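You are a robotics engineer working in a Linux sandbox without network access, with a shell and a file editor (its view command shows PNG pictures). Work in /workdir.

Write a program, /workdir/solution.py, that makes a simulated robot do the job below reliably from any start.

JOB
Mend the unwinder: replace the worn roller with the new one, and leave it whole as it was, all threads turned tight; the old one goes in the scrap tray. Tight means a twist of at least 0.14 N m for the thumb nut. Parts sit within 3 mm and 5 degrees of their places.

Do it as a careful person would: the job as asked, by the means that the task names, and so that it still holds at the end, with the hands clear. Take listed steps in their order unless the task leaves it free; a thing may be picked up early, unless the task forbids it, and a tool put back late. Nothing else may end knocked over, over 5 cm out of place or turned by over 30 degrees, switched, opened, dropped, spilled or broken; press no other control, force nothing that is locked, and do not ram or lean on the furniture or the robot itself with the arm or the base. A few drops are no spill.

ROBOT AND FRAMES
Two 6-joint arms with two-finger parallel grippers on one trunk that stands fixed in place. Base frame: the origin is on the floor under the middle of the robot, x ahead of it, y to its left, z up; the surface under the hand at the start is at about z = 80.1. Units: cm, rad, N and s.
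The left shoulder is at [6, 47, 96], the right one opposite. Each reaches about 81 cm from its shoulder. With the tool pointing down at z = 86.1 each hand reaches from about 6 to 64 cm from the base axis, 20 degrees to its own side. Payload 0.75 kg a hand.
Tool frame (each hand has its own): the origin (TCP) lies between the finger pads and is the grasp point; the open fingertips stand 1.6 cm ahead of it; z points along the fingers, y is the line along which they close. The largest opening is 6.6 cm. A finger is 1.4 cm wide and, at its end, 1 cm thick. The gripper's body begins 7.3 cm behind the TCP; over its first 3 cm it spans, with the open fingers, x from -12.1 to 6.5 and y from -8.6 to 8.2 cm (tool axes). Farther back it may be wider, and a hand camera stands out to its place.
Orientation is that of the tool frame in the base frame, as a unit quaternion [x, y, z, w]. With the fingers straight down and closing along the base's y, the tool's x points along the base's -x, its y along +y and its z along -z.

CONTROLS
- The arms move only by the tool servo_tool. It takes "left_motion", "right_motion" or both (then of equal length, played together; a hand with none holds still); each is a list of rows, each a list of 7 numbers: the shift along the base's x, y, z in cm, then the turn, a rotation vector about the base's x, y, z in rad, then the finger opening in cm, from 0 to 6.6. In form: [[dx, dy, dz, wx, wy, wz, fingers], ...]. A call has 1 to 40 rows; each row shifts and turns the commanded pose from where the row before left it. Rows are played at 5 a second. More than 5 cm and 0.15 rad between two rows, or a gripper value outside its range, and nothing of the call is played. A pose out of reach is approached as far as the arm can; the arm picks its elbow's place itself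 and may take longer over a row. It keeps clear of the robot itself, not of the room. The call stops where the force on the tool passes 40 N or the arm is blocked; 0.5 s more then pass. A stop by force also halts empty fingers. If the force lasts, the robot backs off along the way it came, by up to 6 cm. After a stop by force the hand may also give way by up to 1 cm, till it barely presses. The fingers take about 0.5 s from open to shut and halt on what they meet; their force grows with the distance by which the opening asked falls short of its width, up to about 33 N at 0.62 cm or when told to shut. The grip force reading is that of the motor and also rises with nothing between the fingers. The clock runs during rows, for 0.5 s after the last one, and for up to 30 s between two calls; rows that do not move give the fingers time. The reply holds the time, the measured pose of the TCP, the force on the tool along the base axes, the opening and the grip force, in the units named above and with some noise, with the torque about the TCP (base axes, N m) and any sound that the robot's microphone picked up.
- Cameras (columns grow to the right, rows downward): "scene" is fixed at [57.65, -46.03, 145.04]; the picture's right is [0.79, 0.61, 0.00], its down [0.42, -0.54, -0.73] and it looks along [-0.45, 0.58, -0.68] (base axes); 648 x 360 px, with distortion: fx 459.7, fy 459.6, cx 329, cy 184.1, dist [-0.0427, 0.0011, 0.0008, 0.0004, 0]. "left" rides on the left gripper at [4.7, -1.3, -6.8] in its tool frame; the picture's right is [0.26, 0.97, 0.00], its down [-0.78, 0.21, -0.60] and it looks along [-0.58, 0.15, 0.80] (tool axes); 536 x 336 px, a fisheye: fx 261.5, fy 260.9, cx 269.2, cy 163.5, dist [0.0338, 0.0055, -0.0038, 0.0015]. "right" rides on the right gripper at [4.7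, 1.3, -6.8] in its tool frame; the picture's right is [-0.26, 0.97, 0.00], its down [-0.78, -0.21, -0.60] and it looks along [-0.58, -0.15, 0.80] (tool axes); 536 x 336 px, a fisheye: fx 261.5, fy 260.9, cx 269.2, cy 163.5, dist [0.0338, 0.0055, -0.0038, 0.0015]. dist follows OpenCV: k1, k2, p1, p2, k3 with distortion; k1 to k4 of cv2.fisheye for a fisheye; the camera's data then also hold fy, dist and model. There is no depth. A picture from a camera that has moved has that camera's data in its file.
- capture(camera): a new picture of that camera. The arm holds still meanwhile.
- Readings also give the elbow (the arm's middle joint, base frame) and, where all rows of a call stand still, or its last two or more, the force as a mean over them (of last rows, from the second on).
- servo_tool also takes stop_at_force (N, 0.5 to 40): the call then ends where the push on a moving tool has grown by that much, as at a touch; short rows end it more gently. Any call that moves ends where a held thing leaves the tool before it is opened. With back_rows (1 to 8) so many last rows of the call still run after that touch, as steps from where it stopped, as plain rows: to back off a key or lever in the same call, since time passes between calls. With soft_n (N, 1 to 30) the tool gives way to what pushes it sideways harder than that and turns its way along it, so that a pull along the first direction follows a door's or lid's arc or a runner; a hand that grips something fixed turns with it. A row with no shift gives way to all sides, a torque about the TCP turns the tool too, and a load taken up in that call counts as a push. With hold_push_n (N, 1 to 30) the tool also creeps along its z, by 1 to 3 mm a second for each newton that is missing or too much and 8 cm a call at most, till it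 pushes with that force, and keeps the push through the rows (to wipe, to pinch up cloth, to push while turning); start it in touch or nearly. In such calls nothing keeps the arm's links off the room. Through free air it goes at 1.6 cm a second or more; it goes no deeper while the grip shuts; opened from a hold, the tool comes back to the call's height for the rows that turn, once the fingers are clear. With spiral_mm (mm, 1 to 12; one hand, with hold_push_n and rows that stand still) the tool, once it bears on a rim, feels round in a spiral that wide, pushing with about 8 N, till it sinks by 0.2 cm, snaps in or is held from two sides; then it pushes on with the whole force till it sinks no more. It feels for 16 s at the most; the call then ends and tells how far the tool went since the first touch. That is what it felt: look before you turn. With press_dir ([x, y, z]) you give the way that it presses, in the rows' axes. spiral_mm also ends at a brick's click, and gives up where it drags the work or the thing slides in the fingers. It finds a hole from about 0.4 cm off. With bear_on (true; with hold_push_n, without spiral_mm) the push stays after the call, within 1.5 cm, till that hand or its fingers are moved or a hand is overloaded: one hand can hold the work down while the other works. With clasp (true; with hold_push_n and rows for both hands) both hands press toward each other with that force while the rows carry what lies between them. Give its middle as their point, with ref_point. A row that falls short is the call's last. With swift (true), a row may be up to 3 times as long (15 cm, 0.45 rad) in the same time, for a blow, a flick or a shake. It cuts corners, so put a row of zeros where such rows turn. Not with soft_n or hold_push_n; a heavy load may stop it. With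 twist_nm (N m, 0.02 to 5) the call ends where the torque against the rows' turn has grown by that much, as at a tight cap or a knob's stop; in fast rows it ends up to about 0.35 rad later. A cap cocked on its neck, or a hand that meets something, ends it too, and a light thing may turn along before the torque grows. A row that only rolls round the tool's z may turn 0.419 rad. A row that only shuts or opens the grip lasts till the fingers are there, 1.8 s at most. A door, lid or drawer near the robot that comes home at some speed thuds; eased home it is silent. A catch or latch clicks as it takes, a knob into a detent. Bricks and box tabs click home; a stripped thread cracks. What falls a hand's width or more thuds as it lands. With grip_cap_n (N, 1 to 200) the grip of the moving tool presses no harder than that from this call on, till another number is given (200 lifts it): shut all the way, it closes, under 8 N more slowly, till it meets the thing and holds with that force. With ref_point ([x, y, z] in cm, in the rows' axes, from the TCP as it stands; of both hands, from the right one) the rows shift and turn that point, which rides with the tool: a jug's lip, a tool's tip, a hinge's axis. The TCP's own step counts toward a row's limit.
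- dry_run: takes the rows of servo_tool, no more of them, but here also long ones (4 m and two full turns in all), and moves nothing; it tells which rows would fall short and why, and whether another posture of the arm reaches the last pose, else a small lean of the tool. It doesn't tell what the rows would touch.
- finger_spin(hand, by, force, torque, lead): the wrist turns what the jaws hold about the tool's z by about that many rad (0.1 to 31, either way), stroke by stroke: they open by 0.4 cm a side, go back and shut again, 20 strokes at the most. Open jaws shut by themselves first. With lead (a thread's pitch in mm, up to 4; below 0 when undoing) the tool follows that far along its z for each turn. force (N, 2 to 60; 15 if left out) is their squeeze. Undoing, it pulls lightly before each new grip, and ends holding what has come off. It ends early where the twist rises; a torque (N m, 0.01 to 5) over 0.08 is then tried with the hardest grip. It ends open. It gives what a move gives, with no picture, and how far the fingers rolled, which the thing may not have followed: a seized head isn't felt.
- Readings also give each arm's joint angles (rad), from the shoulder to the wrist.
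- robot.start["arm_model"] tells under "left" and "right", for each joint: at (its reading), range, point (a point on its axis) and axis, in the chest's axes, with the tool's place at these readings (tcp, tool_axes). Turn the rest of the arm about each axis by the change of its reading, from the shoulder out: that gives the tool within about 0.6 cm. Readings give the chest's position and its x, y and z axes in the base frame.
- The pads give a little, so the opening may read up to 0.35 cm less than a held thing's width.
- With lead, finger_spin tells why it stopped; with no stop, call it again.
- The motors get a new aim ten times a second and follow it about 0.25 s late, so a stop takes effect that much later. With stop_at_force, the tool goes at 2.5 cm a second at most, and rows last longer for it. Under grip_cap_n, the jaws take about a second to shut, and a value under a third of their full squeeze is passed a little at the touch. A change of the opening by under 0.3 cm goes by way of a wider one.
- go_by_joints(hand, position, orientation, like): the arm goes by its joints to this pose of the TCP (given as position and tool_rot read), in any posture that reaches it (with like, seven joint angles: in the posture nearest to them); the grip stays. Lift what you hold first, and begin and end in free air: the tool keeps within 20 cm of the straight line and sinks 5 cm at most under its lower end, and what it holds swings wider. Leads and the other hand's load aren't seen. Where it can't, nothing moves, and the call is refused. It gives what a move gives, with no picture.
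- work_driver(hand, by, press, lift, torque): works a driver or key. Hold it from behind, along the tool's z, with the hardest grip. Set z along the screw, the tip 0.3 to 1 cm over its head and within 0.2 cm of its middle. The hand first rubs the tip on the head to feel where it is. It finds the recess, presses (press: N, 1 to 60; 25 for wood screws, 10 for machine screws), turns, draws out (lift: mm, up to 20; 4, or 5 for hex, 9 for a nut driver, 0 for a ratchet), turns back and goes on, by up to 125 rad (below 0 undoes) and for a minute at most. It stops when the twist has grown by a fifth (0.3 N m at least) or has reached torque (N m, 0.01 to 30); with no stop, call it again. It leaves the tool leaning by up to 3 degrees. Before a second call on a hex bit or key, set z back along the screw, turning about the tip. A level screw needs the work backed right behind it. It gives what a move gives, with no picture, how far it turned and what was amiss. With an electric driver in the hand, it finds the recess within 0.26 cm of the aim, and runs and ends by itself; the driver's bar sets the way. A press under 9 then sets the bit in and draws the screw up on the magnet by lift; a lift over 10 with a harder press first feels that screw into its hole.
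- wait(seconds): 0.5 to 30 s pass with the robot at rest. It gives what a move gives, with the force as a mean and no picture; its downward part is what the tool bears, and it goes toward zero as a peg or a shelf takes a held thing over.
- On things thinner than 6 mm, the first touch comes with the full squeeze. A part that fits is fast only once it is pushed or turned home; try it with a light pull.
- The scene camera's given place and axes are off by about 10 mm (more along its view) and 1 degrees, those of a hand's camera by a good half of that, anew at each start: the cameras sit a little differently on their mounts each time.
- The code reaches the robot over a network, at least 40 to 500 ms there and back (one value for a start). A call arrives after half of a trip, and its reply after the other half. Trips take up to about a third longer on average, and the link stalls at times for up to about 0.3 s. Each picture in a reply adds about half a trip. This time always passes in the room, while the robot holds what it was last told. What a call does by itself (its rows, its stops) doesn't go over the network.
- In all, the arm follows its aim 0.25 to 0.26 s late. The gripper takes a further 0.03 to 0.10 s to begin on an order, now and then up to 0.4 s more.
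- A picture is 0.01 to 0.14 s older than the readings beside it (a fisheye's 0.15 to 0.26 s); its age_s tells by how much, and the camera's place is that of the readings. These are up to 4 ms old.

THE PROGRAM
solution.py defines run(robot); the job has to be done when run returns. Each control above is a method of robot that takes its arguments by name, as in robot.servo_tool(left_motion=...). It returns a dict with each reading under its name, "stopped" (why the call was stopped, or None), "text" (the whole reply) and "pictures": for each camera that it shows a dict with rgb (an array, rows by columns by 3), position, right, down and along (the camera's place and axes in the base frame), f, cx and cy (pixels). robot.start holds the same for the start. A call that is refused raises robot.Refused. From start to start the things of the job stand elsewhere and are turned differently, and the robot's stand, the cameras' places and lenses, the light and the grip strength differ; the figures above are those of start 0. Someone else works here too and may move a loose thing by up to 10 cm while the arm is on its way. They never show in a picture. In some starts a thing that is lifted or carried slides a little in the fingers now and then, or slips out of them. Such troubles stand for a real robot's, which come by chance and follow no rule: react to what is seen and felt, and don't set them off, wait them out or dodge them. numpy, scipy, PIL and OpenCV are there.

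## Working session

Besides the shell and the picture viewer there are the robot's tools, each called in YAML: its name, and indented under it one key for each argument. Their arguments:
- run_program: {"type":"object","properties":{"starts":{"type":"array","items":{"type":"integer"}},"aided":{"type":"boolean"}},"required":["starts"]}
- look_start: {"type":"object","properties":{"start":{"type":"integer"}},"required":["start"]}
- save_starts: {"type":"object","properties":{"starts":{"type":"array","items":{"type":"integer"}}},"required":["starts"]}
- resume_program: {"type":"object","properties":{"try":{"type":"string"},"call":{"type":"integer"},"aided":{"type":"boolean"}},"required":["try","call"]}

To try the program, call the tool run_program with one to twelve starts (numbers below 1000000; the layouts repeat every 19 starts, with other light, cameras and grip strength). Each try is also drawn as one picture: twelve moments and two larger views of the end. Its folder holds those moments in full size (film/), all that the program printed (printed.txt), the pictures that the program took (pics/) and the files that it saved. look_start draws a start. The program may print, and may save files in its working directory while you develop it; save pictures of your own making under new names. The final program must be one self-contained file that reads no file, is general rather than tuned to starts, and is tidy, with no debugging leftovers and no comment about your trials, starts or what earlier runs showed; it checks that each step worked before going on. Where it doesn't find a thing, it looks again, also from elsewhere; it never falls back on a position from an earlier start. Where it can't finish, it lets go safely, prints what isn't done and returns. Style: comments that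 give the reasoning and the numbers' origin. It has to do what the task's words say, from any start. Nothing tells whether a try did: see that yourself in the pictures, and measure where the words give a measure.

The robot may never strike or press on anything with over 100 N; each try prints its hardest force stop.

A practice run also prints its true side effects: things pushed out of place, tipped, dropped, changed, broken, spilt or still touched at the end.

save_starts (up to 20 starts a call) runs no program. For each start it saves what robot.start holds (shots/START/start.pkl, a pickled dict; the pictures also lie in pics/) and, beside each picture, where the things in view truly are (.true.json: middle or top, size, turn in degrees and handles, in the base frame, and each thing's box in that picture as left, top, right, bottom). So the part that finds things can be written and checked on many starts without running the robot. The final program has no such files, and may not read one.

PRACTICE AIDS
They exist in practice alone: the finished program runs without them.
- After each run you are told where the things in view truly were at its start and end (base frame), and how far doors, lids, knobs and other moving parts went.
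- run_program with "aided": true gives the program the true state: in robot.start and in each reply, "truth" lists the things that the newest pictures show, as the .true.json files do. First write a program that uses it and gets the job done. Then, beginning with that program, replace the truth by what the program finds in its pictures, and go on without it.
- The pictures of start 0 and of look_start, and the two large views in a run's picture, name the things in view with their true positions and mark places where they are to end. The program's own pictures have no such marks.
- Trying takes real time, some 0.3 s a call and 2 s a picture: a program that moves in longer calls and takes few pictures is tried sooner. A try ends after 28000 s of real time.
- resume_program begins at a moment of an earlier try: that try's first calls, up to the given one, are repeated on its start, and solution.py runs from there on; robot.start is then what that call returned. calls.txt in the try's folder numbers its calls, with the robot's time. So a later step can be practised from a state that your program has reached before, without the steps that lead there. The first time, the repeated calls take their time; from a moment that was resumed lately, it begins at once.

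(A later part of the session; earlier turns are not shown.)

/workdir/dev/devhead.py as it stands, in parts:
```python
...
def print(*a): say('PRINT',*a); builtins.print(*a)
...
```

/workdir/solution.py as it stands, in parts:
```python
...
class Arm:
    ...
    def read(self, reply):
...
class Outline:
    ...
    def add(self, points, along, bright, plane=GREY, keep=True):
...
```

```bash
cd /workdir && sed -n 1280,1643p solution.py
```

```text
    def spindle(self, height):
        return np.r_[self.poses[UNWINDER][:2, 3], TABLE + height]

    def visit(self, hand=None):
        """Brings a hand over the spindle, by default the one that stands best to it, and gives its picture."""
        for self.poses[UNWINDER] in self.leads(UNWINDER, find_unwinder):
            try:
                if hand:
                    self.use(hand)
                else:
                    self.choose(lambda hand: hand.stretch(hand.over(self.spindle(NUT_LOOSE))) / 40)
                self.hand.spread(AJAR)
                self.hand.travel(self.hand.vantage(self.hand.spindle(0) + self.hand.outward(self.hand.spindle(0))))
                view = self.hand.sight()
            except Unseen:
                continue
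            self.poses[UNWINDER] = self.hand.unwinder
            return view
        raise Trouble("the unwinder wasn't found")

    def spot(self, thing, cost=None):
        """Finds a thing and gives the picture.  The hand with a load looks, or else the one whose cost is least."""
        finders = [find_tray] if thing is SCRAP_TRAY else [
            partial(find, part=thing, unwinder=self.poses[UNWINDER]) for find in (find_standing, find_lying)]
        for find in finders:
            for T in self.leads(thing, find):
                for _ in range(3):      # till it is in the middle of the picture
                    view = self.choose(lambda hand: cost(hand, T[:3, 3])).look_at(T[:3, 3], HOVER + 2)
                    fit = find(view)
                    if not fit:
                        break
                    off, T = np.linalg.norm((fit.T - T)[:2, 3]), fit.T
                    if off < 5:
                        self.poses[thing] = T
                        return view
        raise Trouble("the %s wasn't found" % thing.name)

    def free_spot(self, hands):
        """A bare place beside the unwinder; the first of these hands that sees a roomy one is put to work."""
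        offers = []
        for hand in hands:
            middle = apply(self.use(hand).unwinder, np.r_[PLATE.mean(0), 0])
            view = hand.look_at(middle - 7 * hand.outward(middle), HIGH)
            # At a steep lean the gripper's body is low too.
            boxes = [(self.poses[thing], corners) for thing, corners in ((UNWINDER, PLATE), (SCRAP_TRAY, TRAY))
                     if thing in self.poses and hand.lean > STEEP]
            offers.append(bare_place(view, hand.unwinder, hand.shoulder, boxes))
            if offers[-1][1] >= ROOMY:
                break
        (place, room), hand = max(zip(offers, hands), key=lambda offer: offer[0][1])
        if room < 2.5 and hand.held:
            return self.refuge
        if room < 2.5:
            raise Trouble("there is no bare place on the bench")
        self.use(hand)
        return place

    # Moving parts

    def pick_up(self, part, goal):
        """Takes a loose part; if it stands, then so that it can be carried upright to goal."""
        view = self.spot(part, lambda hand, place: hand.lean_for(part, np.r_[place[:2], TABLE], goal))
        hand, T, tray = self.hand, self.poses[part], find_tray(view)
        tray = on_bench(tray.T if tray else self.poses[SCRAP_TRAY])
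        T, lean, swing = hand.stance(part, T, goal, room_beside(view, part, T, hand.unwinder, tray, self.bumps))
        hand.spread(AJAR)
        hand.go(hand.round_part(part, shifted(T, (CLEAR - part.foot(T)[2]) * UP), lean, swing))
        for above in (part.bite + 2.0, 0.0):
            tool = hand.round_part(part, shifted(T, above * UP), lean, swing)
            hand.go(tool, step=1.0)
            # A finger on the tray's rim stops 1.4 cm short; pressing on would tip the tray.
            if hand.T[2, 3] > tool[2, 3] + 0.9:
                self.bumps += list(apply(hand.T, FINGER_ENDS))
                raise Trouble("a finger is held up beside the %s" % part.name)
            hand.settle(tool, 0.15, 0.2)
            fit = part.near(hand.look(), T, (0.8, 0.8, 0))
            if fit.match < 0.5:
                raise Trouble("the %s isn't where it was" % part.name)
            T = fit.T
        hand.settle(hand.round_part(part, T, lean, swing), 0.12)
        self.refuge = np.r_[part.foot(T)[:2], surface(hand.unwinder, part.foot(T))]
        hand.take(part, T)
        hand.lift_load()

    def fetch(self, part):
        """Takes a part for the spindle.  One that lies, or stands far off, is first stood beside the unwinder."""
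        for _ in range(3):
            self.clear_hand()
            self.pick_up(part, self.spindle(STUD_TIP))
            if self.hand.lean < STEEP:
                return
        if self.hand.lean > LEANS[1]:
            raise Trouble("the %s can't be stood up" % part.name)

    def pull_off(self, part, height, goal):
        """Takes a part, whose top is at this height, off the spindle so that it can be carried upright to goal."""
        hand, seat = self.hand, height - part.height
        self.visit(hand)
        lean = hand.lean_for(part, hand.spindle(seat), goal)
        hand.go(hand.round_part(part, part.on(hand.spindle(CLEAR - TABLE)), lean))
        # The last look is from just above: farther down the fingers hide too much of the unwinder.
        for above in (1.5, 0.3):
            hand.settle(hand.round_part(part, part.on(hand.spindle(seat + part.bite + above)), lean), 0.15, 0.2)
            hand.sight()
        self.poses[part], self.refuge = part.on(hand.spindle(seat)), goal
        hand.settle(hand.round_part(part, self.poses[part], lean), 0.1)
        hand.take(part, self.poses[part])
        if part is NUT:
            self.try_lift()
        hand.lift_load()

    def try_lift(self):
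        """The unwinder is light enough to come along with a nut that still holds, so a small lift comes first."""
        hand = self.hand
        angles, level = hand.q, hand.T[2, 3]
        hand.rise(level + 0.9)
        with suppress(Unseen):
            hand.sight()
            if hand.T[2, 3] > level + 0.4:
                return
        hand.drive([angles])
        hand.release()
        hand.levelled = False
        raise Trouble("the nut still holds on the thread")

    def hold_over(self, foot):
        """Brings the load to just above the height of the tray's rim over a place, and gives the picture."""
        hand = self.hand
        hand.go(hand.carrying(np.r_[foot[:2], CLEAR], 1.0))
        hand.look()
        hand.go(hand.carrying(np.r_[foot[:2], TABLE + TRAY_RIM + 0.8], 1.0), step=1.0)
        return hand.look()

    def lower(self, foot):
        """Stands the load on the place foot.  Aimed 0.6 cm deeper, the soft arm presses with some 3 N."""
        hand, part = self.hand, self.hand.held
        self.poses[part] = part.on(foot)
        hand.go(hand.carrying(foot + UP, 1.0), step=1.0)
        hand.go(hand.carrying(foot - 0.6 * UP, 1.0), step=0.4)
        if hand.foot[2] > foot[2] + 0.8:
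            hand.look()
        if hand.foot[2] > foot[2] + 0.8:
            raise Trouble("something is in the way of the %s" % part.name)
        hand.release()
        hand.rise(HOVER)

    def put_down(self, foot):
        self.hold_over(foot)
        self.lower(foot)

    def put_in_tray(self):
        for _ in range(3):
            self.spot(SCRAP_TRAY)
            tray = on_bench(self.poses[SCRAP_TRAY])
            if locate(self.hold_over(tray[:3, 3]), tray_outline, [tray], (0.8, 0.8, 0), KNOWN, 0.2).match > 0.55:
                return self.lower(apply(tray, TRAY_FLOOR * UP))
            self.hand.lift_load()
        raise Trouble("the scrap tray isn't under the hand")

    def put_on(self, height):
        """Lowers the load over the stud until its top is at this height."""
        hand, part = self.hand, self.hand.held
        seat = height - part.height
        hand.travel(hand.carrying(hand.spindle(CLEAR - TABLE)))
        hand.sight()
        for _ in range(4):
            for _ in range(4):
                hand.settle(hand.carrying(hand.spindle(STUD_TIP + 0.45)))
                hand.sight()
                if np.linalg.norm((apply(hand.load, -part.height * UP) - hand.spindle(0))[:2]) < 0.08:
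                    break
            # A load that comes to rest on the tip is slid to the middle under light pressure.
            entered = max(seat, ROLLER_SEATED - 0.6)
            for _ in range(3):
                hand.go(hand.carrying(hand.spindle(entered - 0.4)), step=0.3)
                hand.sight()
                if hand.foot[2] - TABLE < entered + 0.3:
                    break
            else:
                hand.lift_load(TABLE + STUD_TIP + 0.6)
                continue
            if entered > seat:
                hand.go(hand.carrying(hand.spindle(seat - 0.5)), step=0.5)
            hand.release()
            hand.rise(HOVER)
            return
        raise Trouble("the %s doesn't go onto the spindle" % part.name)

    # Turning the nut

    def line_up(self):
        """Puts the open fingers round the nut, with the tool's axis on the spindle's; gives the nut's height."""
        hand = self.hand
        for _ in range(4):
            height = hand.nut_height(hand.sight())
            if height is None:
                raise Trouble("the nut isn't on the stud")
            place = hand.spindle(STROKE_TIPS + TIPS)
            goal = hand.over(place, hand.least_lean(place, stretch=59.8))
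            if hand.T[2, 3] > place[2] + 2.5:
                hand.settle(shifted(goal, 1.8 * UP), 0.15, 0.3)
                continue
            far = np.linalg.norm(difference(hand.T, goal)[:3]) > 0.6
            hand.settle(goal, 0.08)
            if not far:
                break
        return height

    def grip_nut(self, way, grip):
        """Winds the wrist back for a stroke, way being +1 to do the nut up, and shuts the fingers."""
        hand = self.hand
        hand.send(hand.finger_rows(LOOSE) + hand.roll_rows(-way * STROKE / 2 - hand.roll) + hand.finger_rows(LOOSE, 2)
                  + hand.finger_rows(0.0), grip_cap_n=grip)
        hand.check_grip(NUT)

    def leave_nut(self):
        hand = self.hand
        hand.send(hand.finger_rows(LOOSE) + hand.roll_rows(-hand.roll) + hand.finger_rows(LOOSE, 2))

    def stroke(self, way, grip=200, **options):
        """Turns the nut by one stroke; tells whether the twist ended it."""
        self.grip_nut(way, grip)
        stopped = self.hand.send(self.hand.roll_rows(way * STROKE) + self.hand.finger_rows(0.0, 2), **options)
        self.leave_nut()
        return stopped

    def undo(self):
        """Turns the nut back until it rests on the stud's plain tip; gives its height there."""
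        height = self.line_up()
        for _ in range(12):
            self.stroke(-1)
            self.stroke(-1)
            # The pitch is 1 mm, so two strokes raise it by 0.11 cm as long as the thread holds.
            before, height = height, self.line_up()
            if height > NUT_LOOSE - 0.2 and height - before < 0.05:
                return height
        raise Trouble("the nut doesn't come undone")

    def run_down(self):
        """Spins the nut down to its seat with a light grip, which can't hurt a thread that has begun askew."""
        height = self.line_up()
        for _ in range(14):
            if height < NUT_TIGHT + 0.06:
                return
            stopped = any(self.stroke(+1, 10, twist_nm=0.1) for _ in range(2))
            height = self.line_up()
            if stopped and height < NUT_TIGHT + 0.15:
                return
            if stopped:
                self.stroke(-1)
        raise Trouble("the nut doesn't run down the thread")

    def tighten(self):
        """Turns the nut on in small steps until it takes TWIST.

        From its seat on, the nut's twist grows to about 0.28 N m in 0.5 rad, and then it stops dead.
        Weak fingers may slip over its lobes before TWIST, so as long a turn against over 0.2 N m counts too."""
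        hand = self.hand
        for _ in range(5):
            hand.send(hand.roll_rows(0.2, 0.05) + hand.finger_rows(LOOSE, 2))
            friction = hand.twist(6)
            self.grip_nut(+1, 200)
            twist, most, strained, tight = 0.0, 0.0, 0.0, False
            while hand.roll < STROKE / 2 and not tight:
                step = 0.06 if twist > 0.15 else 0.12       # at the stop, 0.06 rad adds 0.15 N m
                if hand.send(hand.roll_rows(step, 0.05) + hand.finger_rows(0.0, 2)):
                    break
                twist = hand.twist(1) - friction
                if twist > 0.15:
                    twist = hand.twist(5) - friction
                most, strained = max(most, twist), strained + step * (twist > 0.2)
                tight = twist > TWIST or strained > 0.5
            self.leave_nut()
            height = self.line_up()
            if tight and height < NUT_TIGHT + 0.12:
                print("The nut took a twist of %.2f N m." % most)
                return
        raise Trouble("the nut doesn't get tight")

    # The steps

    def nut_off(self):
        view = self.visit()
        if NUT in self.poses and self.hand.nut_height(view) is None:
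            return
        height = self.undo()
        self.clear_hand()
        place = self.free_spot(sorted(self.hands, key=lambda hand: hand is not self.hand))
        self.pull_off(NUT, height, place)
        self.put_down(place)

    def worn_to_tray(self):
        def cost(hand, tray):
            return hand.lean_for(WORN, self.spindle(ROLLER_SEATED - WORN.height), np.r_[tray[:2], TABLE])

        for _ in range(3):
            view = self.spot(SCRAP_TRAY, cost)
            tray = on_bench(self.poses[SCRAP_TRAY])
            if WORN in self.poses and tray_filled(view, tray):
                return
            if WORN not in self.poses or self.hand.seated(self.visit(self.hand), WORN):
                self.pull_off(WORN, ROLLER_SEATED, tray[:3, 3])
            else:
                self.pick_up(WORN, tray[:3, 3])
            self.put_in_tray()
        raise Trouble("the worn roller isn't in the tray")

    def new_on(self):
        for _ in range(3):
            view = self.visit(self.hand)
            if self.hand.seated(view, NEW):
                return
            self.fetch(NEW)
            self.put_on(ROLLER_SEATED)
        raise Trouble("the new roller isn't seated")

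    def nut_on(self):
        view = self.visit(self.hand)
        if self.hand.nut_height(view) is None:
            self.fetch(NUT)
            self.put_on(NUT_LOOSE)
        self.visit()
        self.run_down()
        self.tighten()

    def inspect(self):
        """A last look with the fingers clear: the nut is home on the new roller, and the worn one is in the tray."""
        view = self.visit(self.hand)
        height = self.hand.nut_height(view)
        if height is None or height > NUT_TIGHT + 0.2:
            raise Trouble("the nut isn't home")
        if not right_colour(view, NEW, standing(*self.hand.spindle(ROLLER_SEATED))):
            raise Trouble("the new roller doesn't show under the nut")
        self.worn_to_tray()

    def retire(self):
        """Leaves the hands empty and clear.  A load that can't be put down by sight goes to its refuge."""
        hand, mishaps = self.hand, (Trouble, self.robot.Refused)
        with suppress(*mishaps):
            self.clear_hand()
        if hand and hand.held:
            with suppress(*mishaps):
                hand.go(*[hand.carrying(np.r_[self.refuge[:2], z], 1.0) for z in (CLEAR, self.refuge[2])], step=1.0)
            hand.release()
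        with suppress(*mishaps):
            self.clear_hand()
            for hand in self.hands:
                hand.park()


def run(robot):
    job = Job(robot)
    steps = [(job.nut_off, "taking the thumb nut off"), (job.worn_to_tray, "putting the worn roller in the scrap tray"),
             (job.new_on, "fitting the new roller"), (job.nut_on, "doing the thumb nut up tight"),
             (job.inspect, "the last check")]
    try:
        while steps:
            job.attempt(steps[0][0])
            steps.pop(0)
        print("Done: the new roller is on, the nut is tight and the worn roller is in the tray.")
    except Exception as trouble:        # whatever it was, the hands still have to let go safely
        print("Giving up (%s). Not done: %s." % (trouble, "; ".join(words for _, words in steps)))
    job.retire()
```

```bash
cd /workdir && python - <<'E'
import re,ast,collections
s=open('solution.py').read()
t=ast.parse(s)
names=set()
for n in ast.walk(t):
    if isinstance(n,(ast.FunctionDef,ast.ClassDef)): names.add(n.name)
for n in t.body:
    if isinstance(n,ast.Assign):
        for x in ast.walk(n):
            if isinstance(x,ast.Name) and isinstance(x.ctx,ast.Store): names.add(x.id)
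for n in sorted(names):
    if len(re.findall(r'\b'+n+r'\b',s))<2: print('unused',n)
E
cat dev/sum.sh; cat dev/o.sh
```

```text
#!/bin/bash
# anomalies of a run set: sum.sh 026
cd /workdir
for d in runs/$1_*; do r=${d##*/}; o=$(dev/o.sh $r)
 echo -n "${r##*start}: sightmin $(echo "$o" | grep ' sight ' | grep -o '([01]\.[0-9]*, [0-9]*)' | tr -d '(),' | sort -n | head -1)"
 echo -n " spindle_min $(echo "$o" | grep -E 'on_spindle (nut|new roller|worn roller) [0-9]' | grep -o '([01]\.[0-9]*, [0-9]*)' | tr -d '(),' | sort -n | head -1| cut -d' ' -f1)"
 echo -n " none_max $(echo "$o" | grep -E 'on_spindle .* None' | grep -o '([01]\.[0-9]*, [0-9]*)' | tr -d '(),' | sort -n | tail -1| cut -d' ' -f1)"
 echo -n " put_on $(echo "$o" | awk '/> put_on/{f=1;n=0;next} f&&/^ *> /{printf "%d ",n;f=0} f&&/ sight /{n++}')"
 echo -n " tw $(echo "$o" | sed -n '/> tighten/,/> inspect/p' | grep twist | awk '{printf "%s ", $2}')"
 echo " final $(echo "$o" | sed -n '/> inspect/,$p' | grep 'on_spindle' | awk '{print $3}')"
 echo "$o" | grep -E 'moved|PRINT|!!|Traceback' | grep -v 'Done:' | grep -v 'torque grew' | sed 's/^ */     /' | cut -c1-140
done
#!/bin/bash
# o.sh run [grep -v pattern]
sed 's/\([^ ]\)  */\1 /g; s/\[ /[/g; s/ \]/]/g' /workdir/runs/$1/out.txt | grep -Ev "${2:-^$}" | cut -c1-210
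```

run_program:
  starts: [224,225,226,227,228,229,230,231,232,233,234,235]

```text
start 224: the program ran to its end; ended at 647 s after 376 calls; force stops 0; side effects: none; picture: runs/037_start224/film.png
truly, at the start (base frame, cm): new roller middle [34.6, -17.4, 82.0], turned -62.0 degrees; thumb nut middle [34.2, -3.3, 86.8], turned -90.0 degrees; worn roller middle [34.2, -3.3, 84.0], turned -90.0 degrees; scrap tray top [43.0, -14.0, 80.4], turned -90.0 degrees; unwinder middle [36.0, 1.5, 83.7], turned -90.0 degrees; read button middle [53.2, -0.2, 81.4], slid to -0.0 (shut 0.0, open 0.4); scrap tray middle [43.0, -14.0, 81.2], turned -90.0 degrees; reagent reservoir middle [57.0, -13.5, 81.5], turned -94.0 degrees; shaker power switch middle [72.4, 1.8, 86.1], turned to 0.0 degrees (shut 0.0, open 60.0); well plate lid middle [57.0, 33.8, 81.7], turned -93.0 degrees; wash bottle middle [68.5, -17.4, 90.5], turned 110.0 degrees; six-well plate middle [57.0, 33.8, 81.0], turned -93.0 degrees; shaker speed dial middle [72.4, -9.6, 86.1], turned to 0.0 degrees (shut 0.0, open 300.0); lab beaker middle [74.5, 11.5, 84.7], turned -90.0 degrees
truly, at the end (base frame, cm): new roller middle [34.1, -3.4, 84.0], turned -48.0 degrees; thumb nut middle [34.1, -3.5, 86.8], turned 17.0 degrees; worn roller middle [43.6, -14.0, 82.4], turned -105.0 degrees; scrap tray top [43.3, -13.8, 80.4], turned -90.0 degrees; scrap tray middle [43.3, -13.8, 81.2], turned -90.0 degrees; unwinder middle [35.9, 1.3, 83.7], turned -90.0 degrees; well plate lid middle [57.0, 33.8, 81.7], turned -93.0 degrees; six-well plate middle [57.0, 33.8, 81.0], turned -93.0 degrees; reagent reservoir middle [57.0, -13.5, 81.5], turned -94.0 degrees
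truly, parts that move: read button slides from 0 (shut) to 4 (open) mm: -0 at the start, -0 to -0 on the way, -0 at the end; shaker power switch turns from 0 (shut) to 60 (open) degrees: 0 at the start, 0 to 0 on the way, 0 at the end; shaker speed dial turns from 0 (shut) to 300 (open) degrees: 0 at the start, 0 to 0 on the way, 0 at the end; labeller power switch turns from 0 (shut) to 60 (open) degrees: 60 at the start, 60 to 60 on the way, 60 at the end; shaker platform turns from 0 (shut) to 360 (open) degrees: 0 at the start, 0 to 0 on the way, 0 at the end
the new roller isn't where it was; trying again
The nut took a twist of 0.42 N m.
Done: the new roller is on, the nut is tight and the worn roller is in the tray.

start 225: the program ran to its end; ended at 713 s after 391 calls; force stops 0; side effects: none; picture: runs/037_start225/film.png
truly, at the start (base frame, cm): new roller middle [39.7, -15.3, 82.0], turned -109.0 degrees; thumb nut middle [44.2, -3.3, 86.8], turned -90.0 degrees; worn roller middle [44.2, -3.3, 84.0], turned -90.0 degrees; scrap tray top [53.0, -14.0, 80.4], turned -90.0 degrees; unwinder middle [46.0, 1.5, 83.7], turned -90.0 degrees; scrap tray middle [53.0, -14.0, 81.2], turned -90.0 degrees; reagent reservoir middle [67.0, -13.5, 81.5], turned -94.0 degrees; well plate lid middle [67.0, 33.8, 81.7], turned -93.0 degrees
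truly, at the end (base frame, cm): new roller middle [43.4, -3.7, 84.0], turned -105.0 degrees; thumb nut middle [43.4, -3.7, 86.8], turned 92.0 degrees; worn roller middle [52.9, -14.0, 82.4], turned -106.0 degrees; scrap tray top [53.2, -13.9, 80.4], turned -90.0 degrees; scrap tray middle [53.2, -13.9, 81.2], turned -90.0 degrees; unwinder middle [45.5, 0.9, 83.7], turned -94.0 degrees
truly, parts that move: shaker power switch turns from 0 (shut) to 60 (open) degrees: 0 at the start, 0 to 0 on the way, 0 at the end; shaker speed dial turns from 0 (shut) to 300 (open) degrees: 0 at the start, 0 to 0 on the way, 0 at the end; read button slides from 0 (shut) to 4 (open) mm: -0 at the start, -0 to -0 on the way, -0 at the end; labeller power switch turns from 0 (shut) to 60 (open) degrees: 60 at the start, 60 to 60 on the way, 60 at the end; shaker platform turns from 0 (shut) to 360 (open) degrees: 0 at the start, 0 to 0 on the way, 0 at the end
The nut took a twist of 0.43 N m.
Done: the new roller is on, the nut is tight and the worn roller is in the tray.

start 226: the program ran to its end; ended at 745 s after 359 calls; force stops 0; side effects: none; picture: runs/037_start226/film.png
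truly, at the start (base frame, cm): new roller middle [35.8, -5.0, 82.0], turned 71.0 degrees; thumb nut middle [39.2, 1.7, 86.8], turned -90.0 degrees; worn roller middle [39.2, 1.7, 84.0], turned -90.0 degrees; scrap tray top [48.0, -9.0, 80.4], turned -90.0 degrees; unwinder middle [41.0, 6.5, 83.7], turned -90.0 degrees; scrap tray middle [48.0, -9.0, 81.2], turned -90.0 degrees; reagent reservoir middle [62.0, -8.5, 81.5], turned -94.0 degrees; read button middle [58.2, 4.8, 81.4], slid to -0.0 (shut 0.0, open 0.4)
truly, at the end (base frame, cm): new roller middle [38.3, 2.1, 84.0], turned 69.0 degrees; thumb nut middle [38.3, 2.1, 86.8], turned -142.0 degrees; worn roller middle [47.7, -9.6, 82.4], turned -106.0 degrees; scrap tray top [48.1, -8.9, 80.4], turned -90.0 degrees; unwinder middle [40.5, 6.8, 83.7], turned -94.0 degrees; scrap tray middle [48.1, -8.9, 81.2], turned -90.0 degrees; well plate lid middle [62.0, 38.8, 81.7], turned -93.0 degrees; six-well plate middle [62.0, 38.8, 81.0], turned -93.0 degrees
truly, parts that move: read button slides from 0 (shut) to 4 (open) mm: -0 at the start, -0 to -0 on the way, -0 at the end; shaker power switch turns from 0 (shut) to 60 (open) degrees: 0 at the start, 0 to 0 on the way, 0 at the end; shaker speed dial turns from 0 (shut) to 300 (open) degrees: 0 at the start, 0 to 0 on the way, 0 at the end; labeller power switch turns from 0 (shut) to 60 (open) degrees: 60 at the start, 60 to 60 on the way, 60 at the end; shaker platform turns from 0 (shut) to 360 (open) degrees: 0 at the start, 0 to 0 on the way, 0 at the end; shaker eccentric turns from 0 (shut) to 360 (open) degrees: -0 at the start, -0 to -0 on the way, -0 at the end
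The nut took a twist of 0.38 N m.
Done: the new roller is on, the nut is tight and the worn roller is in the tray.

start 227: the program ran to its end; ended at 631 s after 368 calls; force stops 0; side effects: none; picture: runs/037_start227/film.png
truly, at the start (base frame, cm): new roller middle [43.3, -5.2, 82.0], turned -91.0 degrees; thumb nut middle [44.2, 6.7, 86.8], turned -90.0 degrees; worn roller middle [44.2, 6.7, 84.0], turned -90.0 degrees; scrap tray top [53.0, -4.0, 80.4], turned -90.0 degrees; unwinder middle [46.0, 11.5, 83.7], turned -90.0 degrees; read button middle [63.2, 9.8, 81.4], slid to -0.0 (shut 0.0, open 0.4); scrap tray middle [53.0, -4.0, 81.2], turned -90.0 degrees; well plate lid middle [67.0, 43.8, 81.7], turned -93.0 degrees; six-well plate middle [67.0, 43.8, 81.0], turned -93.0 degrees; reagent reservoir middle [67.0, -3.5, 81.5], turned -94.0 degrees
truly, at the end (base frame, cm): new roller middle [43.7, 6.8, 84.0], turned -76.0 degrees; thumb nut middle [43.7, 6.8, 86.8], turned 69.0 degrees; worn roller middle [52.6, -4.0, 82.4], turned -95.0 degrees; scrap tray top [53.2, -3.8, 80.4], turned -90.0 degrees; unwinder middle [45.7, 11.6, 83.7], turned -92.0 degrees
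truly, parts that move: read button slides from 0 (shut) to 4 (open) mm: -0 at the start, -0 to -0 on the way, -0 at the end; shaker power switch turns from 0 (shut) to 60 (open) degrees: 0 at the start, 0 to 0 on the way, 0 at the end; shaker speed dial turns from 0 (shut) to 300 (open) degrees: 0 at the start, 0 to 0 on the way, 0 at the end; labeller power switch turns from 0 (shut) to 60 (open) degrees: 60 at the start, 60 to 60 on the way, 60 at the end; shaker platform turns from 0 (shut) to 360 (open) degrees: 0 at the start, 0 to 0 on the way, 0 at the end; shaker eccentric turns from 0 (shut) to 360 (open) degrees: -0 at the start, -0 to -0 on the way, -0 at the end
The nut took a twist of 0.45 N m.
Done: the new roller is on, the nut is tight and the worn roller is in the tray.

start 228: the program ran to its end; ended at 564 s after 319 calls; force stops 0; side effects: none; picture: runs/037_start228/film.png
truly, at the start (base frame, cm): new roller middle [42.0, 6.6, 82.0], turned -75.0 degrees; thumb nut middle [29.2, -3.3, 86.8], turned -90.0 degrees; worn roller middle [29.2, -3.3, 84.0], turned -90.0 degrees; scrap tray top [27.3, -14.3, 80.4], turned 93.0 degrees; unwinder middle [31.0, 1.5, 83.7], turned -90.0 degrees; scrap tray middle [27.3, -14.3, 81.2], turned 93.0 degrees; read button middle [48.2, -0.2, 81.4], slid to -0.0 (shut 0.0, open 0.4); reagent reservoir middle [52.0, -13.5, 81.5], turned -94.0 degrees; well plate lid middle [52.0, 33.8, 81.7], turned -93.0 degrees; wash bottle middle [63.5, -17.4, 90.5], turned 110.0 degrees; six-well plate middle [52.0, 33.8, 81.0], turned -93.0 degrees; shaker power switch middle [67.4, 1.8, 86.1], turned to 0.0 degrees (shut 0.0, open 60.0); lab beaker middle [69.5, 11.5, 84.7], turned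 -90.0 degrees; shaker speed dial middle [67.4, -9.6, 86.1], turned to 0.0 degrees (shut 0.0, open 300.0); twelve-well plate middle [66.8, 24.0, 81.0], turned -89.0 degrees
truly, at the end (base frame, cm): new roller middle [29.2, -3.4, 84.0], turned -92.0 degrees; thumb nut middle [29.2, -3.4, 86.8], turned 42.0 degrees; worn roller middle [27.6, -14.1, 82.4], turned -95.0 degrees; scrap tray top [27.4, -14.2, 80.4], turned 93.0 degrees; scrap tray middle [27.4, -14.2, 81.2], turned 93.0 degrees; well plate lid middle [52.0, 33.8, 81.7], turned -93.0 degrees; six-well plate middle [52.0, 33.8, 81.0], turned -93.0 degrees; unwinder middle [31.0, 1.4, 83.7], turned -90.0 degrees; labeller power switch middle [52.8, 44.9, 83.9], turned to 60.0 degrees (shut 0.0, open 60.0); reagent reservoir middle [52.0, -13.5, 81.5], turned -94.0 degrees
truly, parts that move: read button slides from 0 (shut) to 4 (open) mm: -0 at the start, -0 to -0 on the way, -0 at the end; shaker power switch turns from 0 (shut) to 60 (open) degrees: 0 at the start, 0 to 0 on the way, 0 at the end; shaker speed dial turns from 0 (shut) to 300 (open) degrees: 0 at the start, 0 to 0 on the way, 0 at the end; labeller power switch turns from 0 (shut) to 60 (open) degrees: 60 at the start, 60 to 60 on the way, 60 at the end; shaker platform turns from 0 (shut) to 360 (open) degrees: 0 at the start, 0 to 0 on the way, 0 at the end; shaker eccentric turns from 0 (shut) to 360 (open) degrees: -0 at the start, -0 to -0 on the way, -0 at the end
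The nut took a twist of 0.46 N m.
Done: the new roller is on, the nut is tight and the worn roller is in the tray.

start 229: the program ran to its end; ended at 662 s after 337 calls; force stops 0; side effects: none; picture: runs/037_start229/film.png
truly, at the start (base frame, cm): new roller middle [34.3, -10.1, 82.0], turned -140.0 degrees; thumb nut middle [39.2, -3.3, 86.8], turned -90.0 degrees; worn roller middle [39.2, -3.3, 84.0], turned -90.0 degrees; scrap tray top [45.8, -13.1, 80.4], turned -172.0 degrees; unwinder middle [41.0, 1.5, 83.7], turned -90.0 degrees; scrap tray middle [45.8, -13.1, 81.2], turned -172.0 degrees; read button middle [58.2, -0.2, 81.4], slid to -0.0 (shut 0.0, open 0.4); reagent reservoir middle [62.0, -13.5, 81.5], turned -94.0 degrees; well plate lid middle [62.0, 33.8, 81.7], turned -93.0 degrees; six-well plate middle [62.0, 33.8, 81.0], turned -93.0 degrees
truly, at the end (base frame, cm): new roller middle [38.8, -3.5, 84.0], turned -146.0 degrees; thumb nut middle [38.7, -3.5, 86.8], turned 45.0 degrees; worn roller middle [46.0, -13.0, 82.4], turned -100.0 degrees; scrap tray top [45.9, -13.0, 80.4], turned -172.0 degrees; scrap tray middle [45.9, -13.0, 81.2], turned -172.0 degrees; unwinder middle [40.7, 1.2, 83.7], turned -92.0 degrees; well plate lid middle [62.0, 33.8, 81.7], turned -93.0 degrees; six-well plate middle [62.0, 33.8, 81.0], turned -93.0 degrees
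truly, parts that move: read button slides from 0 (shut) to 4 (open) mm: -0 at the start, -0 to -0 on the way, -0 at the end; shaker power switch turns from 0 (shut) to 60 (open) degrees: 0 at the start, 0 to 0 on the way, 0 at the end; shaker speed dial turns from 0 (shut) to 300 (open) degrees: 0 at the start, 0 to 0 on the way, 0 at the end; labeller power switch turns from 0 (shut) to 60 (open) degrees: 60 at the start, 60 to 60 on the way, 60 at the end; shaker platform turns from 0 (shut) to 360 (open) degrees: 0 at the start, 0 to 0 on the way, 0 at the end
The nut took a twist of 0.44 N m.
Done: the new roller is on, the nut is tight and the worn roller is in the tray.

start 230: the program ran to its end; ended at 693 s after 391 calls; force stops 0; side effects: none; picture: runs/037_start230/film.png
truly, at the start (base frame, cm): new roller middle [38.3, -13.7, 82.0], turned 30.0 degrees; thumb nut middle [44.2, -3.3, 86.8], turned -90.0 degrees; worn roller middle [44.2, -3.3, 84.0], turned -90.0 degrees; scrap tray top [46.7, -16.8, 80.4], turned 78.0 degrees; unwinder middle [46.0, 1.5, 83.7], turned -90.0 degrees; scrap tray middle [46.7, -16.8, 81.2], turned 78.0 degrees; read button middle [63.2, -0.2, 81.4], slid to -0.0 (shut 0.0, open 0.4); reagent reservoir middle [67.0, -13.5, 81.5], turned -94.0 degrees
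truly, at the end (base frame, cm): new roller middle [43.4, -3.9, 84.0], turned 27.0 degrees; thumb nut middle [43.4, -3.9, 86.8], turned -92.0 degrees; worn roller middle [46.4, -17.0, 82.4], turned -106.0 degrees; scrap tray top [46.9, -16.6, 80.4], turned 78.0 degrees; scrap tray middle [46.9, -16.6, 81.2], turned 78.0 degrees; unwinder middle [45.5, 0.8, 83.7], turned -93.0 degrees
truly, parts that move: read button slides from 0 (shut) to 4 (open) mm: -0 at the start, -0 to -0 on the way, -0 at the end; shaker power switch turns from 0 (shut) to 60 (open) degrees: 0 at the start, 0 to 0 on the way, 0 at the end; shaker speed dial turns from 0 (shut) to 300 (open) degrees: 0 at the start, 0 to 0 on the way, 0 at the end; labeller power switch turns from 0 (shut) to 60 (open) degrees: 60 at the start, 60 to 60 on the way, 60 at the end
the new roller isn't where it was; trying again
The nut took a twist of 0.38 N m.
Done: the new roller is on, the nut is tight and the worn roller is in the tray.

start 231: the program ran to its end; ended at 635 s after 370 calls; force stops 0; side effects: none; picture: runs/037_start231/film.png
truly, at the start (base frame, cm): new roller middle [38.8, -15.8, 82.0], turned 131.0 degrees; thumb nut middle [39.2, -3.3, 86.8], turned -90.0 degrees; worn roller middle [39.2, -3.3, 84.0], turned -90.0 degrees; scrap tray top [48.0, -14.0, 80.4], turned -90.0 degrees; unwinder middle [41.0, 1.5, 83.7], turned -90.0 degrees; scrap tray middle [48.0, -14.0, 81.2], turned -90.0 degrees; read button middle [58.2, -0.2, 81.4], slid to -0.0 (shut 0.0, open 0.4); reagent reservoir middle [62.0, -13.5, 81.5], turned -94.0 degrees; well plate lid middle [62.0, 33.8, 81.7], turned -93.0 degrees; six-well plate middle [62.0, 33.8, 81.0],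 turned -93.0 degrees; wash bottle middle [73.5, -17.4, 90.5], turned 110.0 degrees
truly, at the end (base frame, cm): new roller middle [38.7, -3.7, 84.0], turned 139.0 degrees; thumb nut middle [38.7, -3.6, 86.8], turned 106.0 degrees; worn roller middle [48.2, -13.9, 82.4], turned -106.0 degrees; scrap tray top [48.1, -13.9, 80.4], turned -90.0 degrees; scrap tray middle [48.1, -13.9, 81.2], turned -90.0 degrees; unwinder middle [40.7, 1.1, 83.7], turned -93.0 degrees
truly, parts that move: read button slides from 0 (shut) to 4 (open) mm: -0 at the start, -0 to -0 on the way, -0 at the end; shaker power switch turns from 0 (shut) to 60 (open) degrees: 0 at the start, 0 to 0 on the way, 0 at the end; shaker speed dial turns from 0 (shut) to 300 (open) degrees: 0 at the start, 0 to 0 on the way, 0 at the end; labeller power switch turns from 0 (shut) to 60 (open) degrees: 60 at the start, 60 to 60 on the way, 60 at the end; shaker platform turns from 0 (shut) to 360 (open) degrees: 0 at the start, 0 to 0 on the way, 0 at the end
The nut took a twist of 0.45 N m.
Done: the new roller is on, the nut is tight and the worn roller is in the tray.

start 232: the program ran to its end; ended at 738 s after 409 calls; force stops 0; side effects: none; picture: runs/037_start232/film.png
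truly, at the start (base frame, cm): new roller middle [34.2, -0.2, 82.0], turned -178.0 degrees; thumb nut middle [39.2, 6.7, 86.8], turned -90.0 degrees; worn roller middle [39.2, 6.7, 84.0], turned -90.0 degrees; scrap tray top [43.8, -7.4, 80.4], turned -86.0 degrees; scrap tray middle [43.8, -7.4, 81.2], turned -86.0 degrees; unwinder middle [41.0, 11.5, 83.7], turned -90.0 degrees; read button middle [58.2, 9.8, 81.4], slid to -0.0 (shut 0.0, open 0.4); reagent reservoir middle [62.0, -3.5, 81.5], turned -94.0 degrees
truly, at the end (base frame, cm): new roller middle [38.9, 6.8, 84.0], turned -170.0 degrees; thumb nut middle [38.9, 6.8, 86.8], turned 78.0 degrees; worn roller middle [43.5, -7.6, 82.4], turned -102.0 degrees; scrap tray top [44.1, -7.2, 80.4], turned -86.0 degrees; unwinder middle [40.8, 11.6, 83.7], turned -92.0 degrees; scrap tray middle [44.1, -7.2, 81.2], turned -86.0 degrees
truly, parts that move: read button slides from 0 (shut) to 4 (open) mm: -0 at the start, -0 to -0 on the way, -0 at the end; shaker power switch turns from 0 (shut) to 60 (open) degrees: 0 at the start, 0 to 0 on the way, 0 at the end; shaker speed dial turns from 0 (shut) to 300 (open) degrees: 0 at the start, 0 to 0 on the way, 0 at the end; labeller power switch turns from 0 (shut) to 60 (open) degrees: 60 at the start, 60 to 60 on the way, 60 at the end; shaker eccentric turns from 0 (shut) to 360 (open) degrees: -0 at the start, -0 to -0 on the way, -0 at the end; shaker platform turns from 0 (shut) to 360 (open) degrees: 0 at the start, 0 to 0 on the way, 0 at the end
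the nut isn't where it was; trying again
The nut took a twist of 0.35 N m.
Done: the new roller is on, the nut is tight and the worn roller is in the tray.

start 233: the program ran to its end; ended at 631 s after 364 calls; force stops 0; side effects: none; picture: runs/037_start233/film.png
truly, at the start (base frame, cm): new roller middle [38.1, -3.2, 82.0], turned -170.0 degrees; thumb nut middle [39.2, 6.7, 86.8], turned -90.0 degrees; worn roller middle [39.2, 6.7, 84.0], turned -90.0 degrees; scrap tray top [48.0, -4.0, 80.4], turned -90.0 degrees; unwinder middle [41.0, 11.5, 83.7], turned -90.0 degrees; scrap tray middle [48.0, -4.0, 81.2], turned -90.0 degrees; read button middle [58.2, 9.8, 81.4], slid to -0.0 (shut 0.0, open 0.4); reagent reservoir middle [62.0, -3.5, 81.5], turned -94.0 degrees; wash bottle middle [73.5, -7.4, 90.5], turned 110.0 degrees
truly, at the end (base frame, cm): new roller middle [38.9, 6.7, 84.0], turned -164.0 degrees; thumb nut middle [38.9, 6.7, 86.8], turned 85.0 degrees; worn roller middle [48.9, -4.0, 82.4], turned -104.0 degrees; scrap tray top [48.5, -3.5, 80.4], turned -90.0 degrees; unwinder middle [40.8, 11.5, 83.7], turned -91.0 degrees; scrap tray middle [48.5, -3.5, 81.2], turned -90.0 degrees; well plate lid middle [62.0, 43.8, 81.7], turned -93.0 degrees
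truly, parts that move: read button slides from 0 (shut) to 4 (open) mm: -0 at the start, -0 to -0 on the way, -0 at the end; shaker power switch turns from 0 (shut) to 60 (open) degrees: 0 at the start, 0 to 0 on the way, 0 at the end; shaker speed dial turns from 0 (shut) to 300 (open) degrees: 0 at the start, 0 to 0 on the way, 0 at the end; labeller power switch turns from 0 (shut) to 60 (open) degrees: 60 at the start, 60 to 60 on the way, 60 at the end; shaker platform turns from 0 (shut) to 360 (open) degrees: 0 at the start, 0 to 0 on the way, 0 at the end; shaker eccentric turns from 0 (shut) to 360 (open) degrees: -0 at the start, -0 to -0 on the way, -0 at the end
The nut took a twist of 0.38 N m.
Done: the new roller is on, the nut is tight and the worn roller is in the tray.

start 234: the program ran to its end; ended at 820 s after 411 calls; force stops 0; side effects: none; picture: runs/037_start234/film.png
truly, at the start (base frame, cm): new roller middle [31.8, -12.6, 82.0], turned -130.0 degrees; thumb nut middle [34.2, 1.7, 86.8], turned -90.0 degrees; worn roller middle [34.2, 1.7, 84.0], turned -90.0 degrees; scrap tray top [43.0, -9.0, 80.4], turned -90.0 degrees; scrap tray middle [43.0, -9.0, 81.2], turned -90.0 degrees; unwinder middle [36.0, 6.5, 83.7], turned -90.0 degrees; reagent reservoir middle [57.0, -8.5, 81.5], turned -94.0 degrees; read button middle [53.2, 4.8, 81.4], slid to -0.0 (shut 0.0, open 0.4); wash bottle middle [68.5, -12.4, 90.5], turned 110.0 degrees; shaker speed dial middle [72.4, -4.6, 86.1], turned to 0.0 degrees (shut 0.0, open 300.0)
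truly, at the end (base frame, cm): new roller middle [34.1, 1.6, 84.0], turned -124.0 degrees; thumb nut middle [34.1, 1.6, 86.8], turned 105.0 degrees; worn roller middle [43.0, -9.2, 82.4], turned -104.0 degrees; scrap tray top [43.2, -8.8, 80.4], turned -90.0 degrees; unwinder middle [35.9, 6.4, 83.7], turned -90.0 degrees; scrap tray middle [43.2, -8.8, 81.2], turned -90.0 degrees; well plate lid middle [57.0, 38.8, 81.7], turned -93.0 degrees; six-well plate middle [57.0, 38.8, 81.0], turned -93.0 degrees; labeller power switch middle [57.8, 49.9, 83.9], turned to 60.0 degrees (shut 0.0, open 60.0)
truly, parts that move: read button slides from 0 (shut) to 4 (open) mm: -0 at the start, -0 to -0 on the way, -0 at the end; shaker speed dial turns from 0 (shut) to 300 (open) degrees: 0 at the start, 0 to 0 on the way, 0 at the end; labeller power switch turns from 0 (shut) to 60 (open) degrees: 60 at the start, 60 to 60 on the way, 60 at the end; shaker power switch turns from 0 (shut) to 60 (open) degrees: 0 at the start, 0 to 0 on the way, 0 at the end; shaker platform turns from 0 (shut) to 360 (open) degrees: 0 at the start, 0 to 0 on the way, 0 at the end; shaker eccentric turns from 0 (shut) to 360 (open) degrees: -0 at the start, -0 to -0 on the way, -0 at the end
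The nut took a twist of 0.43 N m.
Done: the new roller is on, the nut is tight and the worn roller is in the tray.

start 235: the program ran to its end; ended at 865 s after 391 calls; force stops 0; side effects: none; picture: runs/037_start235/film.png
truly, at the start (base frame, cm): new roller middle [34.1, -16.2, 82.0], turned -134.0 degrees; thumb nut middle [34.2, -8.3, 86.8], turned -90.0 degrees; worn roller middle [34.2, -8.3, 84.0], turned -90.0 degrees; scrap tray top [43.0, -19.0, 80.4], turned -90.0 degrees; unwinder middle [36.0, -3.5, 83.7], turned -90.0 degrees; read button middle [53.2, -5.2, 81.4], slid to -0.0 (shut 0.0, open 0.4); scrap tray middle [43.0, -19.0, 81.2], turned -90.0 degrees; reagent reservoir middle [57.0, -18.5, 81.5], turned -94.0 degrees; well plate lid middle [57.0, 28.8, 81.7], turned -93.0 degrees; six-well plate middle [57.0, 28.8, 81.0], turned -93.0 degrees; shaker power switch middle [72.4, -3.2, 86.1], turned to 0.0 degrees (shut 0.0, open 60.0); wash bottle middle [68.5, -22.4, 90.5], turned 110.0 degrees; lab beaker middle [74.5, 6.5, 84.7], turned -90.0 degrees; shaker speed dial middle [72.4, -14.6, 86.1], turned to 0.0 degrees (shut 0.0, open 300.0)
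truly, at the end (base frame, cm): new roller middle [34.1, -8.4, 84.0], turned -127.0 degrees; thumb nut middle [34.1, -8.4, 86.8], turned 45.0 degrees; worn roller middle [43.4, -18.9, 82.4], turned -107.0 degrees; scrap tray top [43.2, -18.9, 80.4], turned -90.0 degrees; scrap tray middle [43.2, -18.9, 81.2], turned -90.0 degrees; unwinder middle [35.9, -3.6, 83.7], turned -91.0 degrees; well plate lid middle [57.0, 28.8, 81.7], turned -93.0 degrees; labeller power switch middle [57.8, 39.9, 83.9], turned to 60.0 degrees (shut 0.0, open 60.0); six-well plate middle [57.0, 28.8, 81.0], turned -93.0 degrees; reagent reservoir middle [57.0, -18.5, 81.5], turned -94.0 degrees
truly, parts that move: read button slides from 0 (shut) to 4 (open) mm: -0 at the start, -0 to -0 on the way, -0 at the end; shaker power switch turns from 0 (shut) to 60 (open) degrees: 0 at the start, 0 to 0 on the way, 0 at the end; shaker speed dial turns from 0 (shut) to 300 (open) degrees: 0 at the start, 0 to 0 on the way, 0 at the end; labeller power switch turns from 0 (shut) to 60 (open) degrees: 60 at the start, 60 to 60 on the way, 60 at the end; shaker platform turns from 0 (shut) to 360 (open) degrees: 0 at the start, 0 to 0 on the way, 0 at the end
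the nut isn't where it was; trying again
The nut took a twist of 0.55 N m.
Done: the new roller is on, the nut is tight and the worn roller is in the tray.
```

View /workdir/runs/037_start235/film.png

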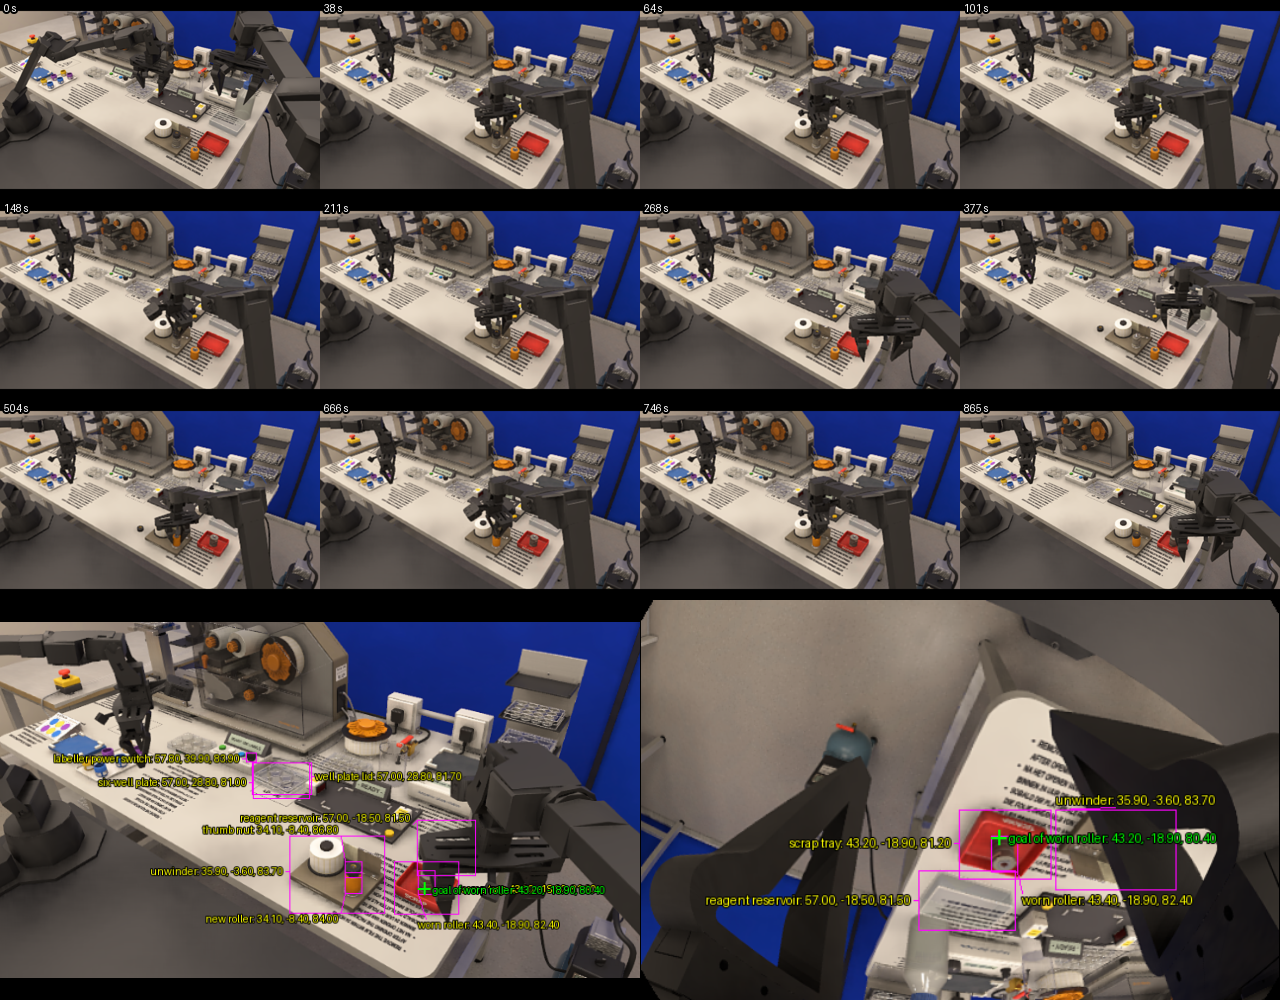

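View /workdir/runs/037_start232/film.png

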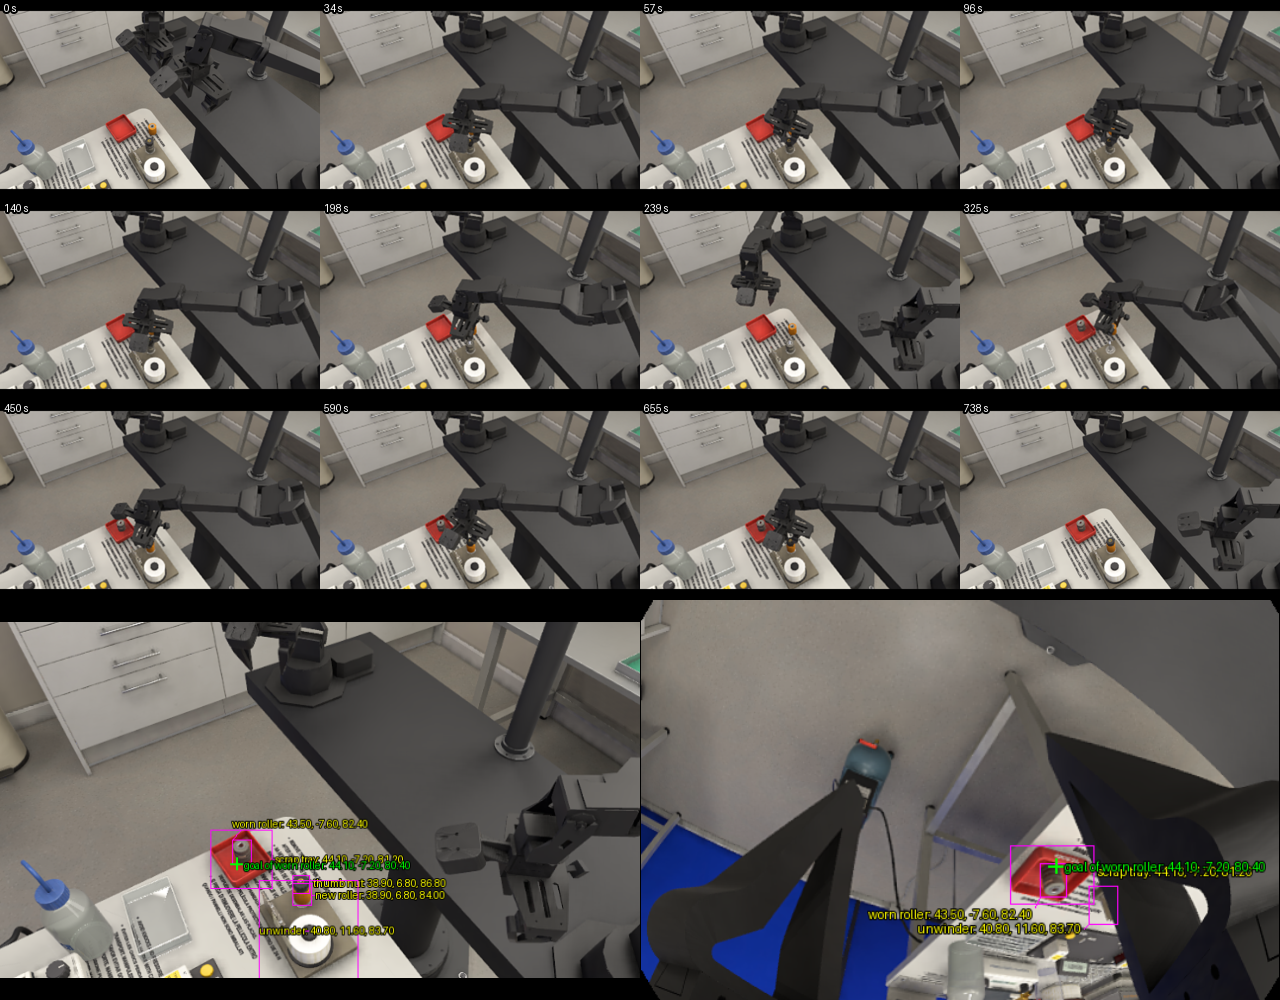

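```bash
cd /workdir; ls runs/037_start235 runs/037_start235/film; head -c 1500 runs/037_start235/calls.txt; grep -il -E "crack|strip|thud" runs/037_*/*.txt
```

```text
runs/037_start235:
calls.txt
film
film.png
pics
printed.txt
solution.py

runs/037_start235/film:
00_0s.png
01_38s.png
02_64s.png
03_101s.png
04_148s.png
05_211s.png
06_268s.png
07_377s.png
08_504s.png
09_666s.png
10_746s.png
11_865s.png
1 6.2 s servo_tool
2 10.3 s servo_tool
3 10.8 s capture
4 13.0 s go_by_joints
5 19.7 s servo_tool
6 20.2 s capture
7 22.5 s go_by_joints
8 25.4 s servo_tool
9 25.9 s capture
10 26.7 s capture
11 30.1 s servo_tool
12 30.7 s capture
13 33.7 s servo_tool
14 35.0 s go_by_joints
15 36.2 s go_by_joints
16 37.4 s go_by_joints
17 38.6 s go_by_joints
18 39.1 s capture
19 40.8 s go_by_joints
20 42.0 s go_by_joints
21 43.4 s go_by_joints
22 44.7 s go_by_joints
23 46.0 s go_by_joints
24 47.3 s go_by_joints
25 48.6 s go_by_joints
26 49.9 s go_by_joints
27 51.2 s go_by_joints
28 52.5 s go_by_joints
29 53.7 s go_by_joints
30 54.9 s go_by_joints
31 56.2 s go_by_joints
32 57.4 s go_by_joints
33 58.6 s go_by_joints
34 59.8 s go_by_joints
35 63.3 s servo_tool
36 66.5 s servo_tool
37 69.3 s servo_tool
38 72.6 s servo_tool
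39 75.8 s servo_tool
40 78.7 s servo_tool
41 79.2 s capture
42 81.7 s servo_tool
43 84.9 s servo_tool
44 88.2 s servo_tool
45 91.0 s servo_tool
46 94.3 s servo_tool
47 97.5 s servo_tool
48 100.4 s servo_tool
49 101.0 s capture
50 102.5 s go_by_joints
51 103.8 s go_by_joints
52 105.2 s go_by_joints
53 106.4 s go_by_joints
54 107.7 s go_by_joints
55 108.9 s go_by_joints
56 110.2 s go_by_joints
57 111.4 s go_by_joints
58 112.7 s go_by_joints
59 113.9 s go_by_joints
60 115.1 s go_by_joints
61 116.4 s go_by_joints
62 119.8 s servo_tool
63 123.0 s servo_tool
64 125.8 s servo_tool
65 128.9 s servo_tool
66 132.1 s servo_tool
67 134.9 s servo_tool
68 135.5 s capture
69 137.0 s go_by_joi
```

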